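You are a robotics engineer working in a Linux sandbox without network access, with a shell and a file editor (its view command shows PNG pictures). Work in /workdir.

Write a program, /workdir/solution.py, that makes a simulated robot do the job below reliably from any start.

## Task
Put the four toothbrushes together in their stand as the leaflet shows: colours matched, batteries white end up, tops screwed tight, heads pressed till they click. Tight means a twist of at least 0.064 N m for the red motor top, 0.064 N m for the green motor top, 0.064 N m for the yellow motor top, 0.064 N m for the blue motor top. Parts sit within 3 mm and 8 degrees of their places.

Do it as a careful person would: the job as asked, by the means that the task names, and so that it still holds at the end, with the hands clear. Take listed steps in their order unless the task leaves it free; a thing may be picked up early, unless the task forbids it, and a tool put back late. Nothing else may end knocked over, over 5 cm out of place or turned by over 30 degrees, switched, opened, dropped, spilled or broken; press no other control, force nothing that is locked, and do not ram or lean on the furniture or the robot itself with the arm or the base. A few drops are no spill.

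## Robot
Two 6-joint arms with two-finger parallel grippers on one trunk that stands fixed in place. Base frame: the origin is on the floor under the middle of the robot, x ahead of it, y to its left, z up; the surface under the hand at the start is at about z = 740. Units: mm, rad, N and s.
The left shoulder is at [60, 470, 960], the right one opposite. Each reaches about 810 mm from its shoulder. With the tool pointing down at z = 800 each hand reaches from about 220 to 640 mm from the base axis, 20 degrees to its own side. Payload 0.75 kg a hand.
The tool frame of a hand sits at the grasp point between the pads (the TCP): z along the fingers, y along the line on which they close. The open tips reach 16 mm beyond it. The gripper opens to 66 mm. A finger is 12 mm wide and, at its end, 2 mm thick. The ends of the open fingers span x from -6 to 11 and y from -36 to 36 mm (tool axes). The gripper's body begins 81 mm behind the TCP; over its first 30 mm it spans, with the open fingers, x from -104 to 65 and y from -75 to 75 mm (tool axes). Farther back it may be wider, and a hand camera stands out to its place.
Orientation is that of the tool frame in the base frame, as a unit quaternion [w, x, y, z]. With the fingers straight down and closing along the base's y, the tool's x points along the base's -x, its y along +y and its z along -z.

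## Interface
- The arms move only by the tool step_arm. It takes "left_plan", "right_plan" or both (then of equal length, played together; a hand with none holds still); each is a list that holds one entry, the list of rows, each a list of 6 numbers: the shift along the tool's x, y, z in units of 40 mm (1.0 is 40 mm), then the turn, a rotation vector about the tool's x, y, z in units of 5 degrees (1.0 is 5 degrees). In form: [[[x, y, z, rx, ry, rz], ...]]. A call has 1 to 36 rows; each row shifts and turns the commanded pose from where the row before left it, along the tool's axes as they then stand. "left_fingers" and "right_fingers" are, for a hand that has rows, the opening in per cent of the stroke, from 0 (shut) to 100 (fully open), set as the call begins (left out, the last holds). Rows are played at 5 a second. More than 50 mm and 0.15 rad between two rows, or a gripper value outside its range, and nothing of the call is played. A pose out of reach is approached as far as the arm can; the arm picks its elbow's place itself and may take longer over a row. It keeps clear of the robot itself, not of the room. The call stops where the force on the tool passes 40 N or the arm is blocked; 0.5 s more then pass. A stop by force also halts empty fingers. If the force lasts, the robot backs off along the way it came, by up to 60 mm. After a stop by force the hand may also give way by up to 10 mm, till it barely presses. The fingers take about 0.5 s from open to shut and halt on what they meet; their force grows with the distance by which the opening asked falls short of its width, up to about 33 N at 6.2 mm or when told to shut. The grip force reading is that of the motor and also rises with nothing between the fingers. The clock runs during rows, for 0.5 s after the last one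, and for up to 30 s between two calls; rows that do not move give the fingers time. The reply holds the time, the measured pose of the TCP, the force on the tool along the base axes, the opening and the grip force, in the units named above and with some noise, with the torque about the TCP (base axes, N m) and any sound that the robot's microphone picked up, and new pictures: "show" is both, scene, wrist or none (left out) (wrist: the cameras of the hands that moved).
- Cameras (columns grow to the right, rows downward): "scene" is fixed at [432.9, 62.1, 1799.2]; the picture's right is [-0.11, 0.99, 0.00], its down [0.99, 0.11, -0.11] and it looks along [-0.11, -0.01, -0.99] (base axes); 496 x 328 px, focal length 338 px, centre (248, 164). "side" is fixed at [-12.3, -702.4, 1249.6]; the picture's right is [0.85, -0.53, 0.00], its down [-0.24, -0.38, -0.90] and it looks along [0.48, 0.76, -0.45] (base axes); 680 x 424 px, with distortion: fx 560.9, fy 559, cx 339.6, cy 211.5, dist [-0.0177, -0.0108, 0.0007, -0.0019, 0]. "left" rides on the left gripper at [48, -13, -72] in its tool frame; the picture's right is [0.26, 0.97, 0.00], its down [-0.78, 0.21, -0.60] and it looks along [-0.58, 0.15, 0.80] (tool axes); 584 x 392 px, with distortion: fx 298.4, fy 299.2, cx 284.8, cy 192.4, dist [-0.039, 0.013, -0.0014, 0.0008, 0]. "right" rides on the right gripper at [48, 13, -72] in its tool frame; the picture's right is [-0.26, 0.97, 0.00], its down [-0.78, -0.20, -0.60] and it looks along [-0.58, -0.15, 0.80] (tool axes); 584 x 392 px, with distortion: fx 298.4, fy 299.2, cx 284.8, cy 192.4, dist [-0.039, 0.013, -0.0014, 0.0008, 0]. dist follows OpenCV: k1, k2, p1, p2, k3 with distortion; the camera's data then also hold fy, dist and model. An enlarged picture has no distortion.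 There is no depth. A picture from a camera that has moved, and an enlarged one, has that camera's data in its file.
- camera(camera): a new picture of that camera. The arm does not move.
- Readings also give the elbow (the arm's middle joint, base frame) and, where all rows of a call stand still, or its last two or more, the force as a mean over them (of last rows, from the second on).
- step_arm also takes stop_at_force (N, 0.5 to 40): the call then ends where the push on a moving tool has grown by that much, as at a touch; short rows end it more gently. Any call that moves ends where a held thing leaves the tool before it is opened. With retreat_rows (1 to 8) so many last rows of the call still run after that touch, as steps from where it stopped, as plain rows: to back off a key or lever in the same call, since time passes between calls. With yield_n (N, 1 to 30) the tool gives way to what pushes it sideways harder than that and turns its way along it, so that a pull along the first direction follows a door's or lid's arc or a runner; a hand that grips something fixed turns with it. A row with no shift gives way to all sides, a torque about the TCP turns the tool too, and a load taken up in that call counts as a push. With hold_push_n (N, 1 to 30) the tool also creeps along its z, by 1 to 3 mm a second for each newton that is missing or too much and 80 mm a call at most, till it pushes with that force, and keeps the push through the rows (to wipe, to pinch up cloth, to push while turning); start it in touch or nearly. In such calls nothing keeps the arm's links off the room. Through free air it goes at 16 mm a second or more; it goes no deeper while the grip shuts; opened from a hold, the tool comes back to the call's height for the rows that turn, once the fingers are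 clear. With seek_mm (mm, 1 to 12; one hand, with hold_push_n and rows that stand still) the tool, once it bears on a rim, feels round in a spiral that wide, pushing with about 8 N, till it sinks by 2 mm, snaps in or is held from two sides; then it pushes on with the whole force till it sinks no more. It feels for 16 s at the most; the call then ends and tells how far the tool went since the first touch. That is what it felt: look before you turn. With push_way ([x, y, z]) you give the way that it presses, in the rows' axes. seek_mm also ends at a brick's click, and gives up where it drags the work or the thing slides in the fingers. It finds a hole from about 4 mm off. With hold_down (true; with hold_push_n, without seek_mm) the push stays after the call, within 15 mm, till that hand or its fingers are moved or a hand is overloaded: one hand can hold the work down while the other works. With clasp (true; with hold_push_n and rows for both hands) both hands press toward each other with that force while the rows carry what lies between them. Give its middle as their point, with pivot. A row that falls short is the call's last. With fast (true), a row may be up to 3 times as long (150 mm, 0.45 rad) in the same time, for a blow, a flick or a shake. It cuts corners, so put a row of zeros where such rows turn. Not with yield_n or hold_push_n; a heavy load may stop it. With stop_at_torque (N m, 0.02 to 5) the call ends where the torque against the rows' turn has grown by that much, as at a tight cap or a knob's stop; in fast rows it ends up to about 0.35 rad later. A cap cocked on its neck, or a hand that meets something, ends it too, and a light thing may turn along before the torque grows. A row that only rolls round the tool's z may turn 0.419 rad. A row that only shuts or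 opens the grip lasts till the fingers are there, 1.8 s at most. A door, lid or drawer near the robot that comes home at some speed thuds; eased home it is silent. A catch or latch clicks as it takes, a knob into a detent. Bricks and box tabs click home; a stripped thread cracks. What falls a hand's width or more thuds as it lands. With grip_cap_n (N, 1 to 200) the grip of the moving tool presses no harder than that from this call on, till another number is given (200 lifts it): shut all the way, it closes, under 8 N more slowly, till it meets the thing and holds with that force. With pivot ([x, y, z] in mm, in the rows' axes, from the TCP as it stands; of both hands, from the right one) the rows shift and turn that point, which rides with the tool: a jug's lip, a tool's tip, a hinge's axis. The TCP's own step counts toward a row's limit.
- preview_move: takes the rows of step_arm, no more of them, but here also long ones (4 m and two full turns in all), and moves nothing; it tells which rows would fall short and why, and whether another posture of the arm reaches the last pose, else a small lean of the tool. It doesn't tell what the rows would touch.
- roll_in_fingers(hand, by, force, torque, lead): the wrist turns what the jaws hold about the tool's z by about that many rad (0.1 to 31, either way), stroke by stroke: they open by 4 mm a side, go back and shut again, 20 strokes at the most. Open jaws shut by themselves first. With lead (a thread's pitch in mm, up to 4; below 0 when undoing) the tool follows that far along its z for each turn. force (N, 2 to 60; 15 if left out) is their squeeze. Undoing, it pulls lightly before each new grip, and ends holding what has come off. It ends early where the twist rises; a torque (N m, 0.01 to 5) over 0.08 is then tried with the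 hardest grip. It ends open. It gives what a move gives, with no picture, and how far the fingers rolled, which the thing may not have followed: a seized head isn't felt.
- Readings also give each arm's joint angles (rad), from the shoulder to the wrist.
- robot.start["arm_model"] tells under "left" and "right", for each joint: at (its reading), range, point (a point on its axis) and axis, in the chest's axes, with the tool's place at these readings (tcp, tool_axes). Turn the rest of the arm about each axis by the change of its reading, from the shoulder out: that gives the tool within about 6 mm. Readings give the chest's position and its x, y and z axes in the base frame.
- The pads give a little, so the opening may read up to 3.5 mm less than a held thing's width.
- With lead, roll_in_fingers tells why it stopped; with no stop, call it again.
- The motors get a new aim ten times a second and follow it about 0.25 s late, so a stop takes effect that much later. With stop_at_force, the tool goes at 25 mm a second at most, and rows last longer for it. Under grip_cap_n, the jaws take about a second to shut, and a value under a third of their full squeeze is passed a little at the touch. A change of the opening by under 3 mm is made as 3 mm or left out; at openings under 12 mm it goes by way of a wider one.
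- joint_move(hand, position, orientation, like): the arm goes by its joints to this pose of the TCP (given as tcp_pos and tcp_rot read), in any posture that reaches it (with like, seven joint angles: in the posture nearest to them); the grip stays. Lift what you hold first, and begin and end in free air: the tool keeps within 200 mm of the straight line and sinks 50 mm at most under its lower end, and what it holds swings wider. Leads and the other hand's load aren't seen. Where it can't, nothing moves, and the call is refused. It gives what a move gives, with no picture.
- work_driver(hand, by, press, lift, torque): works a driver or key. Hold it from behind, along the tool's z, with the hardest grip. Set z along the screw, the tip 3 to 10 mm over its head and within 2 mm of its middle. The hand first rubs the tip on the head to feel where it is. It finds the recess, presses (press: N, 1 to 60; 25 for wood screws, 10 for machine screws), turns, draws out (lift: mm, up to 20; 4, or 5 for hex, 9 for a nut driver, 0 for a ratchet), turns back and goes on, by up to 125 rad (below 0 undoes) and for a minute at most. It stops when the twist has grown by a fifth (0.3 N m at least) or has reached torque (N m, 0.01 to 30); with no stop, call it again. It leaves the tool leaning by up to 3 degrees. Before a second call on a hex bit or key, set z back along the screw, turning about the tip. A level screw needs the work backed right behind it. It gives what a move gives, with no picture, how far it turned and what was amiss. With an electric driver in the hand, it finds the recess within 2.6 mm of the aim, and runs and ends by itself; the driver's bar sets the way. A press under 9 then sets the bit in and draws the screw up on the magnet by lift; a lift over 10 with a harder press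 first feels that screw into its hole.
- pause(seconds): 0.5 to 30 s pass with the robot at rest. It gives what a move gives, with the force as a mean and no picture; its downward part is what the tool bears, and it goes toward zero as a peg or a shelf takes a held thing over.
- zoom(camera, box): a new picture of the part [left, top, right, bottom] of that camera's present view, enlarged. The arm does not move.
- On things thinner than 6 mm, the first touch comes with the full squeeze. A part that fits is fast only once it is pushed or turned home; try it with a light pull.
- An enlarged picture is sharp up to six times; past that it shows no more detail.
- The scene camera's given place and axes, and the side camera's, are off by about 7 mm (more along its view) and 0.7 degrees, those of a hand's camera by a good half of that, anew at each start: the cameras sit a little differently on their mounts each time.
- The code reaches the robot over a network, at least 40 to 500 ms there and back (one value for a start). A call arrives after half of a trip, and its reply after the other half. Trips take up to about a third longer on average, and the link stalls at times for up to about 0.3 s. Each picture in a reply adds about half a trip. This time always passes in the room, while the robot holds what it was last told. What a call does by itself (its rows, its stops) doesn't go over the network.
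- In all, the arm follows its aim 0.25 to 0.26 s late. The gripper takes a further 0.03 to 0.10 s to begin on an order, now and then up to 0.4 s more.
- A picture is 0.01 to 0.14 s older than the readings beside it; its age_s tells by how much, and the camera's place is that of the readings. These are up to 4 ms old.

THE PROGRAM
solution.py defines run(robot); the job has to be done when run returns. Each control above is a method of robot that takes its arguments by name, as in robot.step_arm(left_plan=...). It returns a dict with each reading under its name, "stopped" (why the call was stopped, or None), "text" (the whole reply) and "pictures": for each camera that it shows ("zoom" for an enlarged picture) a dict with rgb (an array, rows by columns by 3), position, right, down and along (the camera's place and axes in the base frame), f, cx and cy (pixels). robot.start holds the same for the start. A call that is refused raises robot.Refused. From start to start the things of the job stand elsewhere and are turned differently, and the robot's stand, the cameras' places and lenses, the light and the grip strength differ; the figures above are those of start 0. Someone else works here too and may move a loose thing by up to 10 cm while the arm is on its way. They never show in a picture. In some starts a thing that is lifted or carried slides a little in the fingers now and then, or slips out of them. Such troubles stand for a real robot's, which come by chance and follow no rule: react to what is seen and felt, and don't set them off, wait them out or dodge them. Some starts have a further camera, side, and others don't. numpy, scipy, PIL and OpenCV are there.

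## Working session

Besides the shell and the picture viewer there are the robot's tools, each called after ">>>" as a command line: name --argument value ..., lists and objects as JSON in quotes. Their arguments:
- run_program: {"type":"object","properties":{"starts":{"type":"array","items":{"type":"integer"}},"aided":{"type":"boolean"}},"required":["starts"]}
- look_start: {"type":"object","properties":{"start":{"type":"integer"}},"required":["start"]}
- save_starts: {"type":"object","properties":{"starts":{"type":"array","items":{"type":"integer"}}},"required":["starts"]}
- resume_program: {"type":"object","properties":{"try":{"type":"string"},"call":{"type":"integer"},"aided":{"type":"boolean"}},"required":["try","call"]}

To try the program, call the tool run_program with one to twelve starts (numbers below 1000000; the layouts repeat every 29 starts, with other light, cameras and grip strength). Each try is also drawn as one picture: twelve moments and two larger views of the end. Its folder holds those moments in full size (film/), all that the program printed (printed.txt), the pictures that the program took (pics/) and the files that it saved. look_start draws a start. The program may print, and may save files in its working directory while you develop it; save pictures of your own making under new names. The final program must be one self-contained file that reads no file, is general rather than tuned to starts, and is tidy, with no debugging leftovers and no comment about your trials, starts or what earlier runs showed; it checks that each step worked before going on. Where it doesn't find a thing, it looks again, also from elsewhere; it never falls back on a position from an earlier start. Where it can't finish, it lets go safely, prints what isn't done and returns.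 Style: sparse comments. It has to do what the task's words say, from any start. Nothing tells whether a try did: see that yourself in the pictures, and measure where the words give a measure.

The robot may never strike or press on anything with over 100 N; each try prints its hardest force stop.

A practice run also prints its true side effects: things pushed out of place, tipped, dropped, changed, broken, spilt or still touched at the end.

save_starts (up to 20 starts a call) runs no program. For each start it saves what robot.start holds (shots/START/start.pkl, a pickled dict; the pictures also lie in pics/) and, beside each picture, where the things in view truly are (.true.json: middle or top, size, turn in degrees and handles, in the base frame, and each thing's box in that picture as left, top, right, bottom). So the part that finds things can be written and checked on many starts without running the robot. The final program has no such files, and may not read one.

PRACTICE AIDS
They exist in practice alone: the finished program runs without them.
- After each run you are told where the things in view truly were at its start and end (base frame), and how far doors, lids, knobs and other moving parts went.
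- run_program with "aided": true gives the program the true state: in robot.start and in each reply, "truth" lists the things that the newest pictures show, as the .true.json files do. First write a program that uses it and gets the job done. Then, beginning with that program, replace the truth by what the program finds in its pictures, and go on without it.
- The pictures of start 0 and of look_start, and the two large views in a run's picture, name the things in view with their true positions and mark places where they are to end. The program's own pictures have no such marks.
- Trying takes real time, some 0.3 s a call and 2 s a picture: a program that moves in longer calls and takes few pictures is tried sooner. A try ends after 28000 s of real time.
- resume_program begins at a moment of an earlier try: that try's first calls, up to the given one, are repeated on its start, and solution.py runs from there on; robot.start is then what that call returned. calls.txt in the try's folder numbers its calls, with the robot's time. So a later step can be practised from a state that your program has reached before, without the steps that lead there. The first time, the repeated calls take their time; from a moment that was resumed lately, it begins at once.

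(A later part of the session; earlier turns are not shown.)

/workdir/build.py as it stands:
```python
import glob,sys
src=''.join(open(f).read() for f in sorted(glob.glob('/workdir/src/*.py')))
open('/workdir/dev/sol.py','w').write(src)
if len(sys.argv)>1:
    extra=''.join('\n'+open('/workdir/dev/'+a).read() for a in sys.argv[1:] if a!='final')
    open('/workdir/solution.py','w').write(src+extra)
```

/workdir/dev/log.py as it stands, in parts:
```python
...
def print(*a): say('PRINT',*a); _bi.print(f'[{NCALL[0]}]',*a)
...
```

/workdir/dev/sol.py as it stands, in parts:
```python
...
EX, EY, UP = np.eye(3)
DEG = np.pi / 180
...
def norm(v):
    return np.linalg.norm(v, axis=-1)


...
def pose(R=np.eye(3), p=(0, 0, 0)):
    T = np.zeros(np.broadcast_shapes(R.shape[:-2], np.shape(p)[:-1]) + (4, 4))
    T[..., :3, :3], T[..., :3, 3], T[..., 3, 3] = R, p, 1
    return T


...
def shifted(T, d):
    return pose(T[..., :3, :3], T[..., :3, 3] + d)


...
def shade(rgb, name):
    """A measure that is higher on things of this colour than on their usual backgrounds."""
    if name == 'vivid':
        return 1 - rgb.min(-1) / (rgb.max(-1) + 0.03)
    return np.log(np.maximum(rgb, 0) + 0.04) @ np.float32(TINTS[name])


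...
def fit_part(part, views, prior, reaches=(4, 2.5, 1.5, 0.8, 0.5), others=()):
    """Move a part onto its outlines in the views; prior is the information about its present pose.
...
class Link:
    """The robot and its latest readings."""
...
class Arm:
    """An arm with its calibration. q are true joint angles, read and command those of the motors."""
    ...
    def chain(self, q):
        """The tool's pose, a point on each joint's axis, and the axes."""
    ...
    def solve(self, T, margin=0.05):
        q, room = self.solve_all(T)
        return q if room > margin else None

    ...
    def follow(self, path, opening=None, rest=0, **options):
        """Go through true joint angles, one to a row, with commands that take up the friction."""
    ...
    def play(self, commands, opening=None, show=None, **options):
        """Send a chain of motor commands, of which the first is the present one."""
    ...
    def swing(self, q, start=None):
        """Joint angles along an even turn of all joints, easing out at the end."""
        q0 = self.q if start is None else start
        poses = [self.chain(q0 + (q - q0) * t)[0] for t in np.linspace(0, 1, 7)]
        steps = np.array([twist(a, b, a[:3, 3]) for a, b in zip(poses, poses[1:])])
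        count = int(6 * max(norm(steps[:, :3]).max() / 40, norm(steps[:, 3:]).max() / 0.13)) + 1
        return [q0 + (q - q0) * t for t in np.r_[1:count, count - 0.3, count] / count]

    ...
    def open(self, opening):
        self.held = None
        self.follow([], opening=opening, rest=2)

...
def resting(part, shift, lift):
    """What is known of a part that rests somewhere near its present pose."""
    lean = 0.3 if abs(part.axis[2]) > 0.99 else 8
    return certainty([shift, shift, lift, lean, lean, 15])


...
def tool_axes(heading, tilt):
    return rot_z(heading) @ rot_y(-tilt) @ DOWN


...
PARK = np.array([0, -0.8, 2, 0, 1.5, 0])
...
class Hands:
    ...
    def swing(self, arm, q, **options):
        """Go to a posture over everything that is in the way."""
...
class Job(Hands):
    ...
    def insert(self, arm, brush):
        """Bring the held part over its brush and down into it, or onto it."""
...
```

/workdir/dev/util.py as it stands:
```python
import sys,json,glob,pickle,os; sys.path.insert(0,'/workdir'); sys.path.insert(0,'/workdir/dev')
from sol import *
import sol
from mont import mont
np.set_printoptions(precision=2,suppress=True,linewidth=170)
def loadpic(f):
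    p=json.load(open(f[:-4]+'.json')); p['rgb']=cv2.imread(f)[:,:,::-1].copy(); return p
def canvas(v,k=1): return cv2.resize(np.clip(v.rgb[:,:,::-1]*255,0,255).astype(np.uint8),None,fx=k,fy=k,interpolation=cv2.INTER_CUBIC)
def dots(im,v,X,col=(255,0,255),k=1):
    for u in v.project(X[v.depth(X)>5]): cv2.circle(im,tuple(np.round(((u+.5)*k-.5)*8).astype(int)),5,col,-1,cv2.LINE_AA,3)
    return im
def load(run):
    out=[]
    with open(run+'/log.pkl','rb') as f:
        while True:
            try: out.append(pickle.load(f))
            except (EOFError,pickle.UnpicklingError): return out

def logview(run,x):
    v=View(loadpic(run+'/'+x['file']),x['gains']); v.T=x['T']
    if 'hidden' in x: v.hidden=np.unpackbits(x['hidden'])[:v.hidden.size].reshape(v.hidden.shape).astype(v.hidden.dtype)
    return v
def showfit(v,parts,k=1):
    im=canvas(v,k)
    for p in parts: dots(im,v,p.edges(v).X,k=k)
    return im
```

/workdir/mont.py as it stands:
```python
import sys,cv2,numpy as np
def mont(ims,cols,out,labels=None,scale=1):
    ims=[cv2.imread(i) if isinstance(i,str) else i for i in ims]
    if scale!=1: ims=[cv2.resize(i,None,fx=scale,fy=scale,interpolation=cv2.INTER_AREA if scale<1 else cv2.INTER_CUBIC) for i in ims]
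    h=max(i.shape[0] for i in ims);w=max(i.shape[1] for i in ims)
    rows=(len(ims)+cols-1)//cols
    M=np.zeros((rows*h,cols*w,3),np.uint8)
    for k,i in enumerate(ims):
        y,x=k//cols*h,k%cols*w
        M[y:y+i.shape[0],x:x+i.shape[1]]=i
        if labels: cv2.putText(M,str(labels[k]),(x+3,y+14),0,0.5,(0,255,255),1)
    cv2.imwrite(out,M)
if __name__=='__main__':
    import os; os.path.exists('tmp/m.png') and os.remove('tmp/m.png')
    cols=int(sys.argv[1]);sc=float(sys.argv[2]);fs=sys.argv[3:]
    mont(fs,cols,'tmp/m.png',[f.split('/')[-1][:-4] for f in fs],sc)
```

```bash
cd /workdir && cat > dev/p1.py <<'E'
def run(robot):
    np.set_printoptions(precision=1,suppress=True,linewidth=200)
    link=Link(robot); arms=[Arm(link,s) for s in('left','right')]; f=open('out.txt','w'); rng=np.random.default_rng(0)
    for a in arms: a.follow(a.swing(PARK))
    arm=arms[1]; import pickle; D=[]
    for tilt in (10,40):
        T=pose(tool_axes(50*DEG,tilt*DEG),(440,-36,960))
        arm.follow(arm.swing(arm.solve(T))); arm.follow([arm.q+[0,0.04,0,0,0,0]],rest=2)
        c0=arm.command+[0,-0.022,0,0,0,0]; arm.play([arm.command,c0]); m=np.array([1,0,1,1,1,1.]); e=np.array([0,1,0,0,0,0.])
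        print('tilt',tilt,'margin',605.85-norm(arm.chain(arm.q)[1][3]-arm.shoulder),arm.q,file=f)
        for name,tail in (('plain',[c0+0.015*m,c0]),('slow',[c0+0.003*k*m for k in range(5,-1,-1)]),('dith2',[c0+0.015*m,c0,c0+0.005*e,c0]),('dith6',[c0+0.015*m,c0]+[c0+0.005*e,c0]*3),('dith6big',[c0+0.015*m,c0]+[c0+0.012*e,c0]*3)):
            R=[]
            for k in range(7):
                arm.play([arm.command,c0+m*rng.uniform(-0.04,0.04,6),c0+0.03*m+m*rng.uniform(0,0.02,6)]+tail+[c0]); R.append((arm.read-c0)*1e3)
            print(name,'mean',np.mean(R,0),'std',np.std(R,0),'elbow',np.array(R)[:,2],'wrist',np.array(R)[:,4],file=f,flush=True)
E
python3 build.py p1.py
```

```text
(no output)
```

>>> run_program --starts '[5]'

```text
start 5: the program ran to its end; ended at 190 s after 78 calls; force stops 0; side effects: none; picture: runs/029_start5/film.png
truly, at the start (base frame, mm): red brush handle middle [455.0, 293.0, 790.0], turned -90.0 degrees; purple battery middle [390.0, 351.0, 775.0], turned 71.0 degrees; red name ring middle [329.0, 187.0, 754.0], turned 79.0 degrees; green brush handle middle [584.0, 336.0, 780.0], turned 56.0 degrees; purple battery middle [355.0, 275.0, 775.0], turned -173.0 degrees; green name ring middle [290.0, 342.0, 744.0], turned 89.0 degrees; yellow brush handle middle [568.0, -181.0, 780.0], turned -109.0 degrees; purple battery middle [338.0, -2.0, 775.0], turned -130.0 degrees; yellow name ring middle [413.0, -185.0, 754.0], turned -3.0 degrees; blue brush handle middle [594.0, -229.0, 780.0], turned 161.0 degrees; purple battery middle [421.0, -230.0, 775.0], turned 78.0 degrees; blue name ring middle [398.0, -278.0, 744.0], turned -32.0 degrees; red motor top middle [486.0, 422.0, 753.0], turned 89.0 degrees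; white brush head middle [513.0, 233.0, 784.0], turned -90.0 degrees; green motor top middle [455.0, 233.0, 790.0], turned -90.0 degrees; white brush head middle [513.0, 293.0, 784.0], turned -90.0 degrees
truly, at the end (base frame, mm): red brush handle middle [455.0, 293.0, 790.0], turned -90.0 degrees; purple battery middle [390.0, 351.0, 775.0], turned 71.0 degrees; red name ring middle [329.0, 187.0, 754.0], turned 79.0 degrees; green brush handle middle [584.0, 336.0, 780.0], turned 56.0 degrees; purple battery middle [355.0, 275.0, 775.0], turned -173.0 degrees; green name ring middle [290.0, 342.0, 744.0], turned 89.0 degrees; yellow brush handle middle [568.0, -181.0, 780.0], turned -109.0 degrees; purple battery middle [338.0, -2.0, 775.0], turned -130.0 degrees; yellow name ring middle [413.0, -185.0, 754.0], turned -3.0 degrees; blue brush handle middle [594.0, -229.0, 780.0], turned 161.0 degrees; purple battery middle [421.0, -230.0, 775.0], turned 78.0 degrees; blue name ring middle [398.0, -278.0, 744.0], turned -32.0 degrees; red motor top middle [486.0, 422.0, 753.0], turned 89.0 degrees; white brush head middle [513.0, 233.0, 784.0], turned -90.0 degrees; green motor top middle [455.0, 233.0, 790.0], turned -90.0 degrees; white brush head middle [513.0, 293.0, 784.0], turned -90.0 degrees
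```

```bash
cd /workdir && cat runs/029_start5/out.txt
```

```text
tilt 10 margin 27.34162699896069 [ 0.9  0.8  0.8 -0.   1.4 -0. ]
plain mean [ 3.5  8.7 -0.6  1.2  5.5 -0.1] std [1.5 0.7 4.8 2.2 3.2 2.5] elbow [-7.6  6.3  2.7 -0.7 -4.6  4.3 -4.4] wrist [11.4  4.5  3.8  2.5  6.   1.9  8.6]
slow mean [ 5.7  6.9 -9.  -2.  10.   1.9] std [0.4 0.5 4.3 1.7 2.9 2.2] elbow [  1.   -7.9 -12.9 -10.  -11.1 -11.1 -11.2] wrist [ 4.2  8.1 13.2 11.2 11.3 12.9  8.9]
dith2 mean [  4.9   6.1 -12.3   0.2  11.1   3. ] std [0.7 0.3 3.8 1.6 2.8 2.5] elbow [-17.1  -7.9  -6.3 -15.4 -15.4 -11.1 -12.9] wrist [14.9  9.   5.7 12.7 10.8 11.3 13.3]
dith6 mean [  4.6   6.  -14.2  -0.8  10.1   1.7] std [0.5 0.1 2.4 1.6 2.3 2.7] elbow [-11.4 -15.5 -15.  -15.  -12.9 -11.4 -18.7] wrist [ 7.9 12.8 11.2 11.3  6.   8.7 12.5]
dith6big mean [  5.8   7.6 -28.2  -3.4  17.    5.6] std [0.5 1.  4.8 0.4 2.9 2.6] elbow [-24.1 -24.1 -27.  -28.8 -28.5 -25.5 -39.2] wrist [18.3 15.1 16.5 16.3 16.6 13.  23. ]
tilt 40 margin 130.21017218060456 [ 0.8  0.4  1.5  0.   0.5 -0. ]
plain mean [ 2.  10.   8.1  0.   5.   3.9] std [0.9 0.6 2.8 3.4 3.  4.8] elbow [ 8.5  7.1  7.6 14.7  5.5  7.5  5.8] wrist [6.5 5.9 9.3 0.2 6.1 6.2 0.8]
slow mean [ 0.5  8.4  7.3  6.3  6.7 -1.3] std [1.3 0.5 0.8 4.2 1.6 5.3] elbow [7.8 8.4 6.2 7.9 5.9 7.3 7.7] wrist [4.6 6.3 7.5 9.4 7.5 7.2 4.5]
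dith2 mean [ 0.4  7.4  6.1  2.3  3.1 -1. ] std [0.8 0.2 2.9 3.1 3.3 3.3] elbow [7.8 8.3 1.8 1.5 8.6 5.7 8.6] wrist [0.5 2.3 6.5 9.6 0.5 2.4 0.2]
dith6 mean [0.8 6.7 4.4 0.1 3.4 2.2] std [1.4 0.3 1.7 5.1 3.3 5.8] elbow [4.4 5.9 0.9 6.1 5.9 4.2 3.2] wrist [ 2.5  2.2  9.4  4.4 -0.6 -0.4  6.2]
dith6big mean [ 0.1  7.6  5.6  0.4 -2.4 -1.9] std [1.  0.2 1.4 3.1 2.4 3.7] elbow [4.1 7.1 3.4 7.5 6.1 5.2 5.4] wrist [ 0.8 -2.7 -0.9 -4.6 -6.4  0.1 -2.9]
```

```bash
cd /workdir && sed -n 1,174p src/20_vision.py; cat src/38_hand.py
```

```text
# ---------------------------------------------------------------- pictures

# hue, half width of the hue band, least saturation
HUES = {'red': (1, 12, 0.5), 'green': (132, 28, 0.36), 'blue': (222, 17, 0.42),
        'yellow': (48, 9, 0.52), 'purple': (270, 26, 0.3), 'cyan': (196, 22, 0.2),
        'towel': (44, 8, 0.6), 'shirt': (188, 28, 0.4)}
TINTS = {'red': (1, -0.8, -0.2), 'green': (-0.8, 1, -0.2), 'blue': (-0.7, -0.3, 1),
         'yellow': (0, 1, -1), 'purple': (0, -1, 1), 'cyan': (-1.5, 0.5, 1),
         'light': (0, 0.2, 0.8), 'dark': (-0.4, -0.4, -0.2)}


def shade(rgb, name):
    """A measure that is higher on things of this colour than on their usual backgrounds."""
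    if name == 'vivid':
        return 1 - rgb.min(-1) / (rgb.max(-1) + 0.03)
    return np.log(np.maximum(rgb, 0) + 0.04) @ np.float32(TINTS[name])


class View:
    """An undistorted picture, the pose of its camera and maps of the colours in it."""

    def __init__(self, picture, gains):
        rgb = picture['rgb']
        self.f = picture['f']
        self.centre = np.array([picture['cx'], picture['cy']]) - 0.5
        self.size = np.array(rgb.shape[1::-1])
        if 'dist' in picture:
            ideal = np.array([[self.f, 0, self.centre[0]], [0, self.f, self.centre[1]], [0, 0, 1]])
            real = ideal.copy()
            real[1, 1] = picture['fy']
            grid = cv2.initUndistortRectifyMap(real, np.array(picture['dist'], float), None, ideal,
                                               rgb.shape[1::-1], cv2.CV_32FC1)
            rgb = cv2.remap(rgb, *grid, cv2.INTER_CUBIC, borderMode=cv2.BORDER_REPLICATE)
        self.rgb = cv2.GaussianBlur(rgb.astype(np.float32), (0, 0), 0.7) * np.float32(gains / 255)
        self.T = self.given = camera_pose(picture)
        self.gains, self.doubt = gains, 1.5
        self.hidden = np.zeros(rgb.shape[:2], np.uint8)
        self.maps, self.located = {}, False

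    @property
    def eye(self):
        return self.T[:3, 3]

    def balance(self, grey):
        self.gains = self.gains * grey.mean() / grey
        self.rgb, self.maps = self.rgb * np.float32(grey.mean() / grey), {}

    def map(self, name):
        if name not in self.maps:
            hue, sat, val = cv2.split(cv2.cvtColor(self.rgb, cv2.COLOR_RGB2HSV))
            if name == 'light':
                m = ramp(sat, 0.24, 0.14) * ramp(val, 0.18, 0.28)
            else:
                middle, width, least = HUES[name]
                off = np.abs((hue - middle + 180) % 360 - 180)
                m = (ramp(off, width + 2.5, width - 2.5) * ramp(sat, least - 0.07, least + 0.07)
                     * ramp(val, 0.11, 0.16))
            self.maps[name] = m.astype(np.float32)
        return self.maps[name]

    def depth(self, X):
        return (X - self.eye) @ self.T[:3, 2]

    def project(self, X):
        v = (X - self.eye) @ self.T[:3, :3]
        return np.clip(v[..., :2] / np.maximum(v[..., 2:], 1) * self.f + self.centre, -9999, 9999)

    def cast(self, uv, z):
        """The points at height z that these pixels show."""
        ray = np.insert((np.asarray(uv) - self.centre) / self.f, 2, 1, -1) @ self.T[:3, :3].T
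        return self.eye + ray * (z - self.eye[2]) / np.minimum(ray[..., 2:], -1e-3)

    def frames(self, uv, margin):
        return ((uv > margin) & (uv < self.size - 1 - margin)).all(-1)

    def shows(self, uv, margin=3):
        return self.frames(uv, margin) & (self.at(self.hidden, uv) == 0)

    def at(self, image, uv):
        x, y = np.moveaxis(np.clip(uv + 0.5, 0, self.size - 1).astype(int), -1, 0)
        return image[y, x]

    def paint(self, mask, X, grow=0):
        """Fill the convex outline of the points X in a mask."""
        X = X[self.depth(X) > 4]
        if len(X) > 2:
            hull = cv2.convexHull(np.round(self.project(X) * 8).astype(np.int32))
            cv2.fillConvexPoly(mask, hull, 1, shift=3)
            if grow:
                cv2.polylines(mask, [hull], True, 1, int(2 * grow + 1), shift=3)


def camera_pose(picture):
    U, _, V = np.linalg.svd(np.array([picture['right'], picture['down'], picture['along']]).T)
    return pose(U @ V, picture['position'])


def sample(image, uv):
    return cv2.remap(image, uv.astype(np.float32), None, cv2.INTER_LINEAR,
                     borderMode=cv2.BORDER_REPLICATE)


class Edges:
    """Points on a model's edges: place, direction of the edge, the way out, the map inside."""

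    def __init__(self, pieces):
        pieces = [(X, t, out, np.full(len(X), name, 'U8')) for X, t, out, name in pieces]
        self.X, self.along, self.out, self.name = (
            np.concatenate([np.broadcast_to(p[k], p[0].shape) if k < 3 else p[k] for p in pieces])
            for k in range(4))

    def keep(self, chosen):
        self.X, self.along = self.X[chosen], self.along[chosen]
        self.out, self.name = self.out[chosen], self.name[chosen]
        return self

    def normals(self, eye):
        m = unit(np.cross(self.along, self.X - eye))
        return m * np.where(dot(m, self.out) < 0, -1, 1)[:, None]

    def search(self, view, reach, about):
        """Seek each edge within reach pixels. Gives the offsets of those that were found, their
        change with a twist of the model, and the number that should have been seen."""
        self.keep(view.shows(view.project(self.X), 4) & (view.depth(self.X) > 20))
        if not len(self.X):
            return np.zeros(0), np.zeros((0, 6)), 0
        uv, m = view.project(self.X), self.normals(view.eye)
        n = m @ view.T[:3, :2]
        scale = view.f / view.depth(self.X) / norm(n)
        n = unit(n)
        deep = int(np.clip(1.5 * scale.mean(), 3, 10))
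        t = np.arange(-int(reach) - deep, int(reach) + 4.0)
        lines = uv[:, None] + t[:, None] * n[:, None]
        beside = n[:, None, ::-1] * [1.5, -1.5]
        C = sum(sample(view.rgb, lines + k * beside) for k in (-1, 0, 1)) / 3
        F = np.zeros(lines.shape[:2], np.float32)
        for name in set(self.name):
            F[self.name == name] = shade(C[self.name == name], name)
        inside = np.mean([F[:, deep - k:-3 - k] for k in range(2, deep + 1)], 0)
        step = np.sqrt(norm(C[:, deep + 1:-2] - C[:, deep - 1:-4]))
        step *= ramp(inside - F[:, deep + 2:-1] / 2 - F[:, deep + 3:] / 2, 0.04, 0.25)
        t = t[deep:-3]
        offset = t[np.argmax(step * np.exp(-0.3 * (t / reach) ** 2), 1)]
        for _ in range(2):
            across = offset[:, None] + np.arange(-2.5, 2.6, 0.5)
            C = sample(view.rgb, uv[:, None] + across[..., None] * n[:, None])
            inner, outer = C[:, :1], C[:, -1:]
            share = dot(C - outer, inner - outer) / (dot(inner - outer, inner - outer) + 1e-9)
            offset = offset + np.clip(np.clip(share, 0, 1).sum(1) / 2 - 2.75, -1, 1)
        found = (step.max(1) > 0.15) & view.shows(uv + offset[:, None] * n, 4)
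        J = np.c_[m, np.cross(self.X - about, m)] * scale[:, None]
        return offset[found], J[found], len(uv)


def circle(centre, radius, axes=np.eye(3), count=24):
    a = (np.arange(count) + 0.5) * 2 * np.pi / count
    out = np.outer(np.cos(a), axes[:, 0]) + np.outer(np.sin(a), axes[:, 1])
    return centre + radius * out, np.cross(axes[:, 2], out), out


def rectangle(T, x0, x1, y0, y1, z, spacing):
    sides = []
    corners = np.array([[x0, y0, z], [x1, y0, z], [x1, y1, z], [x0, y1, z]], float)
    for a, b in zip(corners, np.roll(corners, -1, 0)):
        t = np.linspace(0, 1, int(norm(b - a) / spacing) + 3)[1:-1, None]
        along = unit(b - a)
        sides.append((apply(T, a + t * (b - a)), T[:3, :3] @ along, T[:3, :3] @ np.cross(along, UP)))
    return sides


def robust(offset, spread):
    return (1 + (offset / spread) ** 2) ** -2.0


# ---------------------------------------------------------------- the hand's shape

FINGER = np.array([(16.5, 6.2, 2.2), (-32, 22, 21), (-48, 28, 24), (-74, 23, 24)])


def finger_corners(opening, side):
    return np.array([[1 + x, side * (opening / 2 + y), z]
                     for z, half, thick in FINGER for x in (-half, half) for y in (-0.3, thick)])


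def finger_balls():
    balls, z = [], 15.3
    while z > -70:
        half, thick = (np.interp(-z, -FINGER[:, 0], FINGER[:, k]) for k in (1, 2))
        r = 0.55 * thick
        balls += [(1 + x, 0.57 * thick, z, r) for x in np.linspace(-1, 1, 3) * (half - 0.85 * r)]
        z -= 1.2 * r + 1.5
    return np.array(balls)


FINGER_BALLS = finger_balls()
BODY_BALLS = np.array([(x, y, -85, 17) for x in (-13, 13) for y in np.linspace(-61, 61, 9)]
                      + [(x, y, z, 19) for x, z in ((-93, -109), (-71, -120)) for y in (-9, 9)]
                      + [(-40, 0, -120, 16)] + [(0, 0, z, 31) for z in range(-110, -201, -18)])


def hand_balls(opening, sign):
    """The hand as balls in the tool's axes: rows of x, y, z and radius."""
    finger = FINGER_BALLS + [0, opening / 2, 0, 0]
    camera = [(52, 14 * sign, -82, 13), (34, 12 * sign, -88, 8)]
    return np.vstack([finger, finger * [1, -1, 1, 1], camera, BODY_BALLS])
```

```bash
cd /workdir && cat > tmp/a.py <<'E'
import sys; sys.path.insert(0,'/workdir/dev')
from util import *
run='/workdir/runs/027_start5'; L=load(run); ims=[]
for n in (69,45):
    x=[x for x in L if x['kind']=='fit' and x['n']==n][0]; v=logview(run,x); p=x['parts'][0]; T0=p.T
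    if n==45: T0=pose(p=T0[:3,3]*[1,1,0]+740*UP)
    for lift in (0,-4,4,-8,8):
        p.T=shifted(T0,lift*UP); s=fit_part(p,[v],resting(p,5,2),(5,3,2,1.2)); print(n,lift,round(s,2),p.T[:3,3],p.axis)
        if lift==0: ims.append(showfit(v,[p]))
    ims.append(cv2.cvtColor(np.uint8(np.clip(128+100*shade(v.rgb,p.colour),0,255)),cv2.COLOR_GRAY2BGR))
cv2.imwrite('/workdir/tmp/m.png',np.vstack([np.hstack(ims[:2]),np.hstack(ims[2:])]))
E
export OMP_NUM_THREADS=1 OPENBLAS_NUM_THREADS=1; python3 tmp/a.py
```

```text
69 0 0.95 [458.84 290.15 750.91] [-0.01 -0.    1.  ]
69 -4 0.96 [458.84 290.15 750.86] [-0.01 -0.    1.  ]
69 4 0.95 [458.84 290.15 750.91] [-0.01 -0.    1.  ]
69 -8 0.95 [458.85 290.15 750.78] [-0.01 -0.    1.  ]
69 8 0.95 [458.84 290.15 750.92] [-0.01 -0.    1.  ]
45 0 0.78 [ 601.87 -232.04  739.11] [-0.01  0.    1.  ]
45 -4 0.78 [ 601.87 -232.04  739.09] [-0.01  0.    1.  ]
45 4 0.77 [ 601.87 -232.03  739.13] [-0.01  0.    1.  ]
45 -8 0.78 [ 601.88 -232.04  739.06] [-0.01  0.    1.  ]
45 8 0.78 [ 601.88 -232.01  739.21] [-0.01  0.    1.  ]
```

View /workdir/tmp/m.png

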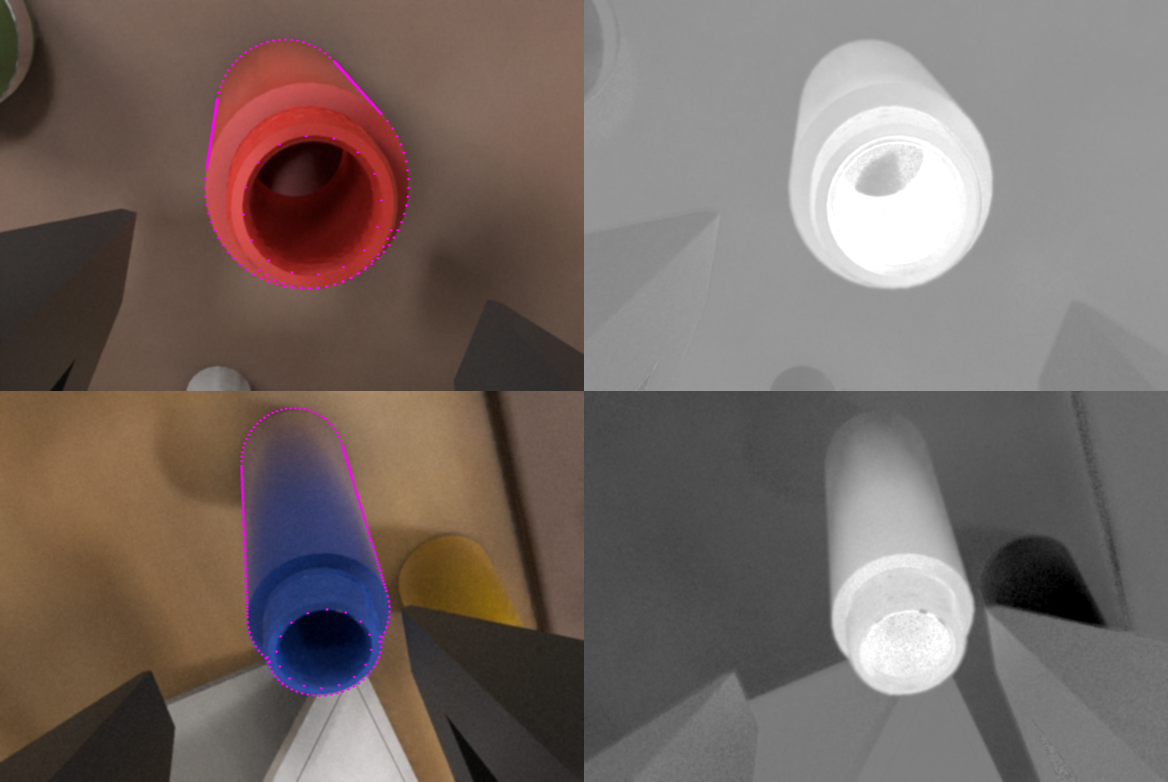

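```bash
cd /workdir && W=170 ./lv 027_start0 218 345 'view\|insert$\|survey' | grep -v 'settle.* n [012]$' | head -60;  export OMP_NUM_THREADS=1 OPENBLAS_NUM_THREADS=1; python3 - <<'E'
import sys; sys.path.insert(0,'/workdir/dev')
from util import *
L=load('/workdir/runs/027_start0')
for x in L:
    if x['kind']=='call' and 226<=x['n']<=231: print(x['n'],x['name'],x['r'].get('right_gripper_width'),x['r'].get('right_grip_force'),x['r']['stopped'],[ (t['centre'],t['tilt']) for t in x['r'].get('truth',[]) if 'yellow brush' in t['name']], list(x['r'])[:3])
print([x['r']['text'] for x in L if x['kind']=='call' and x['name']=='camera'][0])
E
```

```text
[219 591s]  inspect handle [2.2 0.7 0.4] [ 0.1 -1.5  0.3] [0.85, 0.8, 0.23] TRUE [434.0, 40.0, 798.0] t0 y-176.0
[219 591s] plan yellow handle right cost 2.02 take -10 give -10 open 35.80 tip s 48.15 
[219 591s] === MOUNT handle yellow brush
[219 591s]  plan yellow handle right cost 2.02 take -10 give -10 open 35.80 tip s 48.15 
[222 604s]  measure yellow handle True moved [-0.4 -0.7  0. ] tilt 1 nudge [ 0.   0.  -1.6] [0.95, 0.39, 0.37, 0.97, 0.92, 0.82, 0.72, 0.95] TRUE [451.0, -252.0, 790.0] t
[222 604s]  plan yellow handle right cost 1.60 take -10 give -10 open 35.80 tip s 48.15 
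[227 613s]  closed 24.50 32.50
[230 620s]    !! see_held the yellow handle has slipped
[230 620s]   !! insert the yellow handle has slipped
[230 620s]  !! mount the yellow handle has slipped
[230 620s] PRINT Trying again: the yellow handle has slipped.
[230 620s] let_go
[230 620s]  put_away
[230 620s]   set_down
[232 628s]     !! see_held the yellow handle has slipped
[232 628s]    !! set_down the yellow handle has slipped
[232 628s]   !! put_away the yellow handle has slipped
[232 628s]  put_away
[232 628s]   set_down
[234 630s]     !! see_held the yellow handle has slipped
[234 630s]    !! set_down the yellow handle has slipped
[234 630s]   !! put_away the yellow handle has slipped
[234 630s]  put_away
[234 630s]   set_down
[236 633s]     !! see_held the yellow handle has slipped
[236 633s]    !! set_down the yellow handle has slipped
[236 633s]   !! put_away the yellow handle has slipped
[236 633s] === MOUNT handle yellow brush
[257 687s]  found 17 of 17 blue top[ 480 -168  763]t90 yellow top[ 543 -271  763]t89 green top[626 256 753]t92 red top[541 274 764]t88 yellow handle[ 375 -265  790]t1 bat
[257 687s]  plan yellow handle right cost 2.22 take 10 give 10 open 35.80 tip s 48.15 
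[259 713s]  measure yellow handle True moved [-1.2  2.6  0.1] tilt 1 nudge [ 0.  0. -1.] [0.96, 0.96, 0.97, 0.83, 0.0] TRUE [373.0, -261.0, 790.0] t0 y14.0
[259 713s]  plan yellow handle right cost 1.78 take 10 give 10 open 35.80 tip s 48.15 
[265 723s]  closed 24.80 33.70
[268 731s]   held foot [-0.2  1.2 -0.1] turn [-0.7 -0.9  0.1] [0.87]
[271 735s]   held foot [-0.1 -0.  -0.1] turn [-0.   0.2  0. ] [0.87]
[278 744s]   settle [0.2 1.3 2.5] -> [-0.6 -1.3  0.8] miss 1.21 n 6
[279 748s]   bear 2.50  moved [0.  0.1 0.1] foot [435.2 -23.7  30.3] F [0.7, -0.7, 5.4] Tq [0.04, 0.02, 0.02]
[280 765s]    > ['the right tool went since the first touch: [0.2, 0.1, -3.1]']
[280 765s]   bear 4 4 moved [ 0.2  0.1 -3.4] foot [434.9 -23.1  26.9] F [-2.2, 4.1, 4.6] Tq [0.32, 0.09, -0.04]
[284 770s]   held foot [-9.4  0.  -0.4] turn [-0.2 -9.2  0. ] [0.93]
[291 779s]   settle [-0.4  1.5  1.6] -> [ 0.7 -0.2  2.6] miss 0.83 n 6
[292 783s]   bear 2.50  moved [  0.4   0.2 -26.8] foot [434.5 -24.8   1.6] F [-2.4, -2.5, 9.4] Tq [0.07, 0.02, 0.02]
[296 790s]  inspect handle None None [0.0, 0.0, 0.0] None
[296 790s]  !! mount the yellow handle is not in its place
[296 790s] PRINT Trying again: the yellow handle is not in its place.
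[296 790s] let_go
[296 790s] === MOUNT handle yellow brush
[317 846s]  found 17 of 17 blue top[ 479 -167  763]t90 yellow top[ 544 -270  763]t90 green top[626 256 753]t91 red top[541 274 763]t90 yellow handle[435 -25 826]t1 batter
[317 846s]  plan yellow handle right cost 2.05 take 10 give 10 open 35.80 tip s 48.15 
[319 873s]  measure yellow handle True moved [-1.2  0.2  0.2] tilt 2 nudge [-0.6  0.1  0.5] [0.43, 0.42, 0.41, 0.32, 0.45, 0.4, 0.44] TRUE [434.0, -23.0, 798.0] t0 y126.0
[319 873s]  plan yellow handle right cost 1.66 take 10 give 10 open 35.80 tip s 48.15 
[324 882s]  settle [-0.6 -1.2  1.3] -> [ 0.6 -1.5  1.4] miss 1.45 n 3
[326 886s]   !! close the fingers did not close on the part
[326 886s]  !! mount the fingers did not close on the part
[326 886s] PRINT Trying again: the fingers did not close on the part.
[326 886s] let_go
[328 888s] === MOUNT handle yellow brush
[328 888s]  plan yellow handle right cost 1.64 take 10 give 10 open 35.80 tip s 48.15 
[330 892s]  measure yellow handle True moved [-0.2 -0.5 -0.1] tilt 1 nudge [-0.5 -0.   0. ] [0.45, 0.46, 0.28, 0.34, 0.54, 0.34, 0.46] TRUE [434.0, -23.0, 798.0] t0 y126.
[330 892s]  plan yellow handle right cost 1.60 take 10 give 10 open 35.80 tip s 48.15 
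226 step_arm 35.4 0.1 None [([451.0, -252.0, 790.0], 0)] ['stopped', 'text', 'time_s']
227 step_arm 24.5 32.5 None [([451.0, -252.0, 790.0], 0)] ['stopped', 'text', 'time_s']
228 step_arm 19.0 33.0 None [([449.0, -252.0, 808.0], 2)] ['stopped', 'text', 'time_s']
229 step_arm 19.0 32.4 None [([434.0, -22.0, 825.0], 4)] ['stopped', 'text', 'time_s']
230 zoom None None None [([434.0, -22.0, 825.0], 4)] ['stopped', 'text', '2.05 times; it has an f, cx and cy of its own']
231 step_arm 19.0 33.4 None [([377.0, -259.0, 799.0], 5)] ['stopped', 'text', 'time_s']
taken
```

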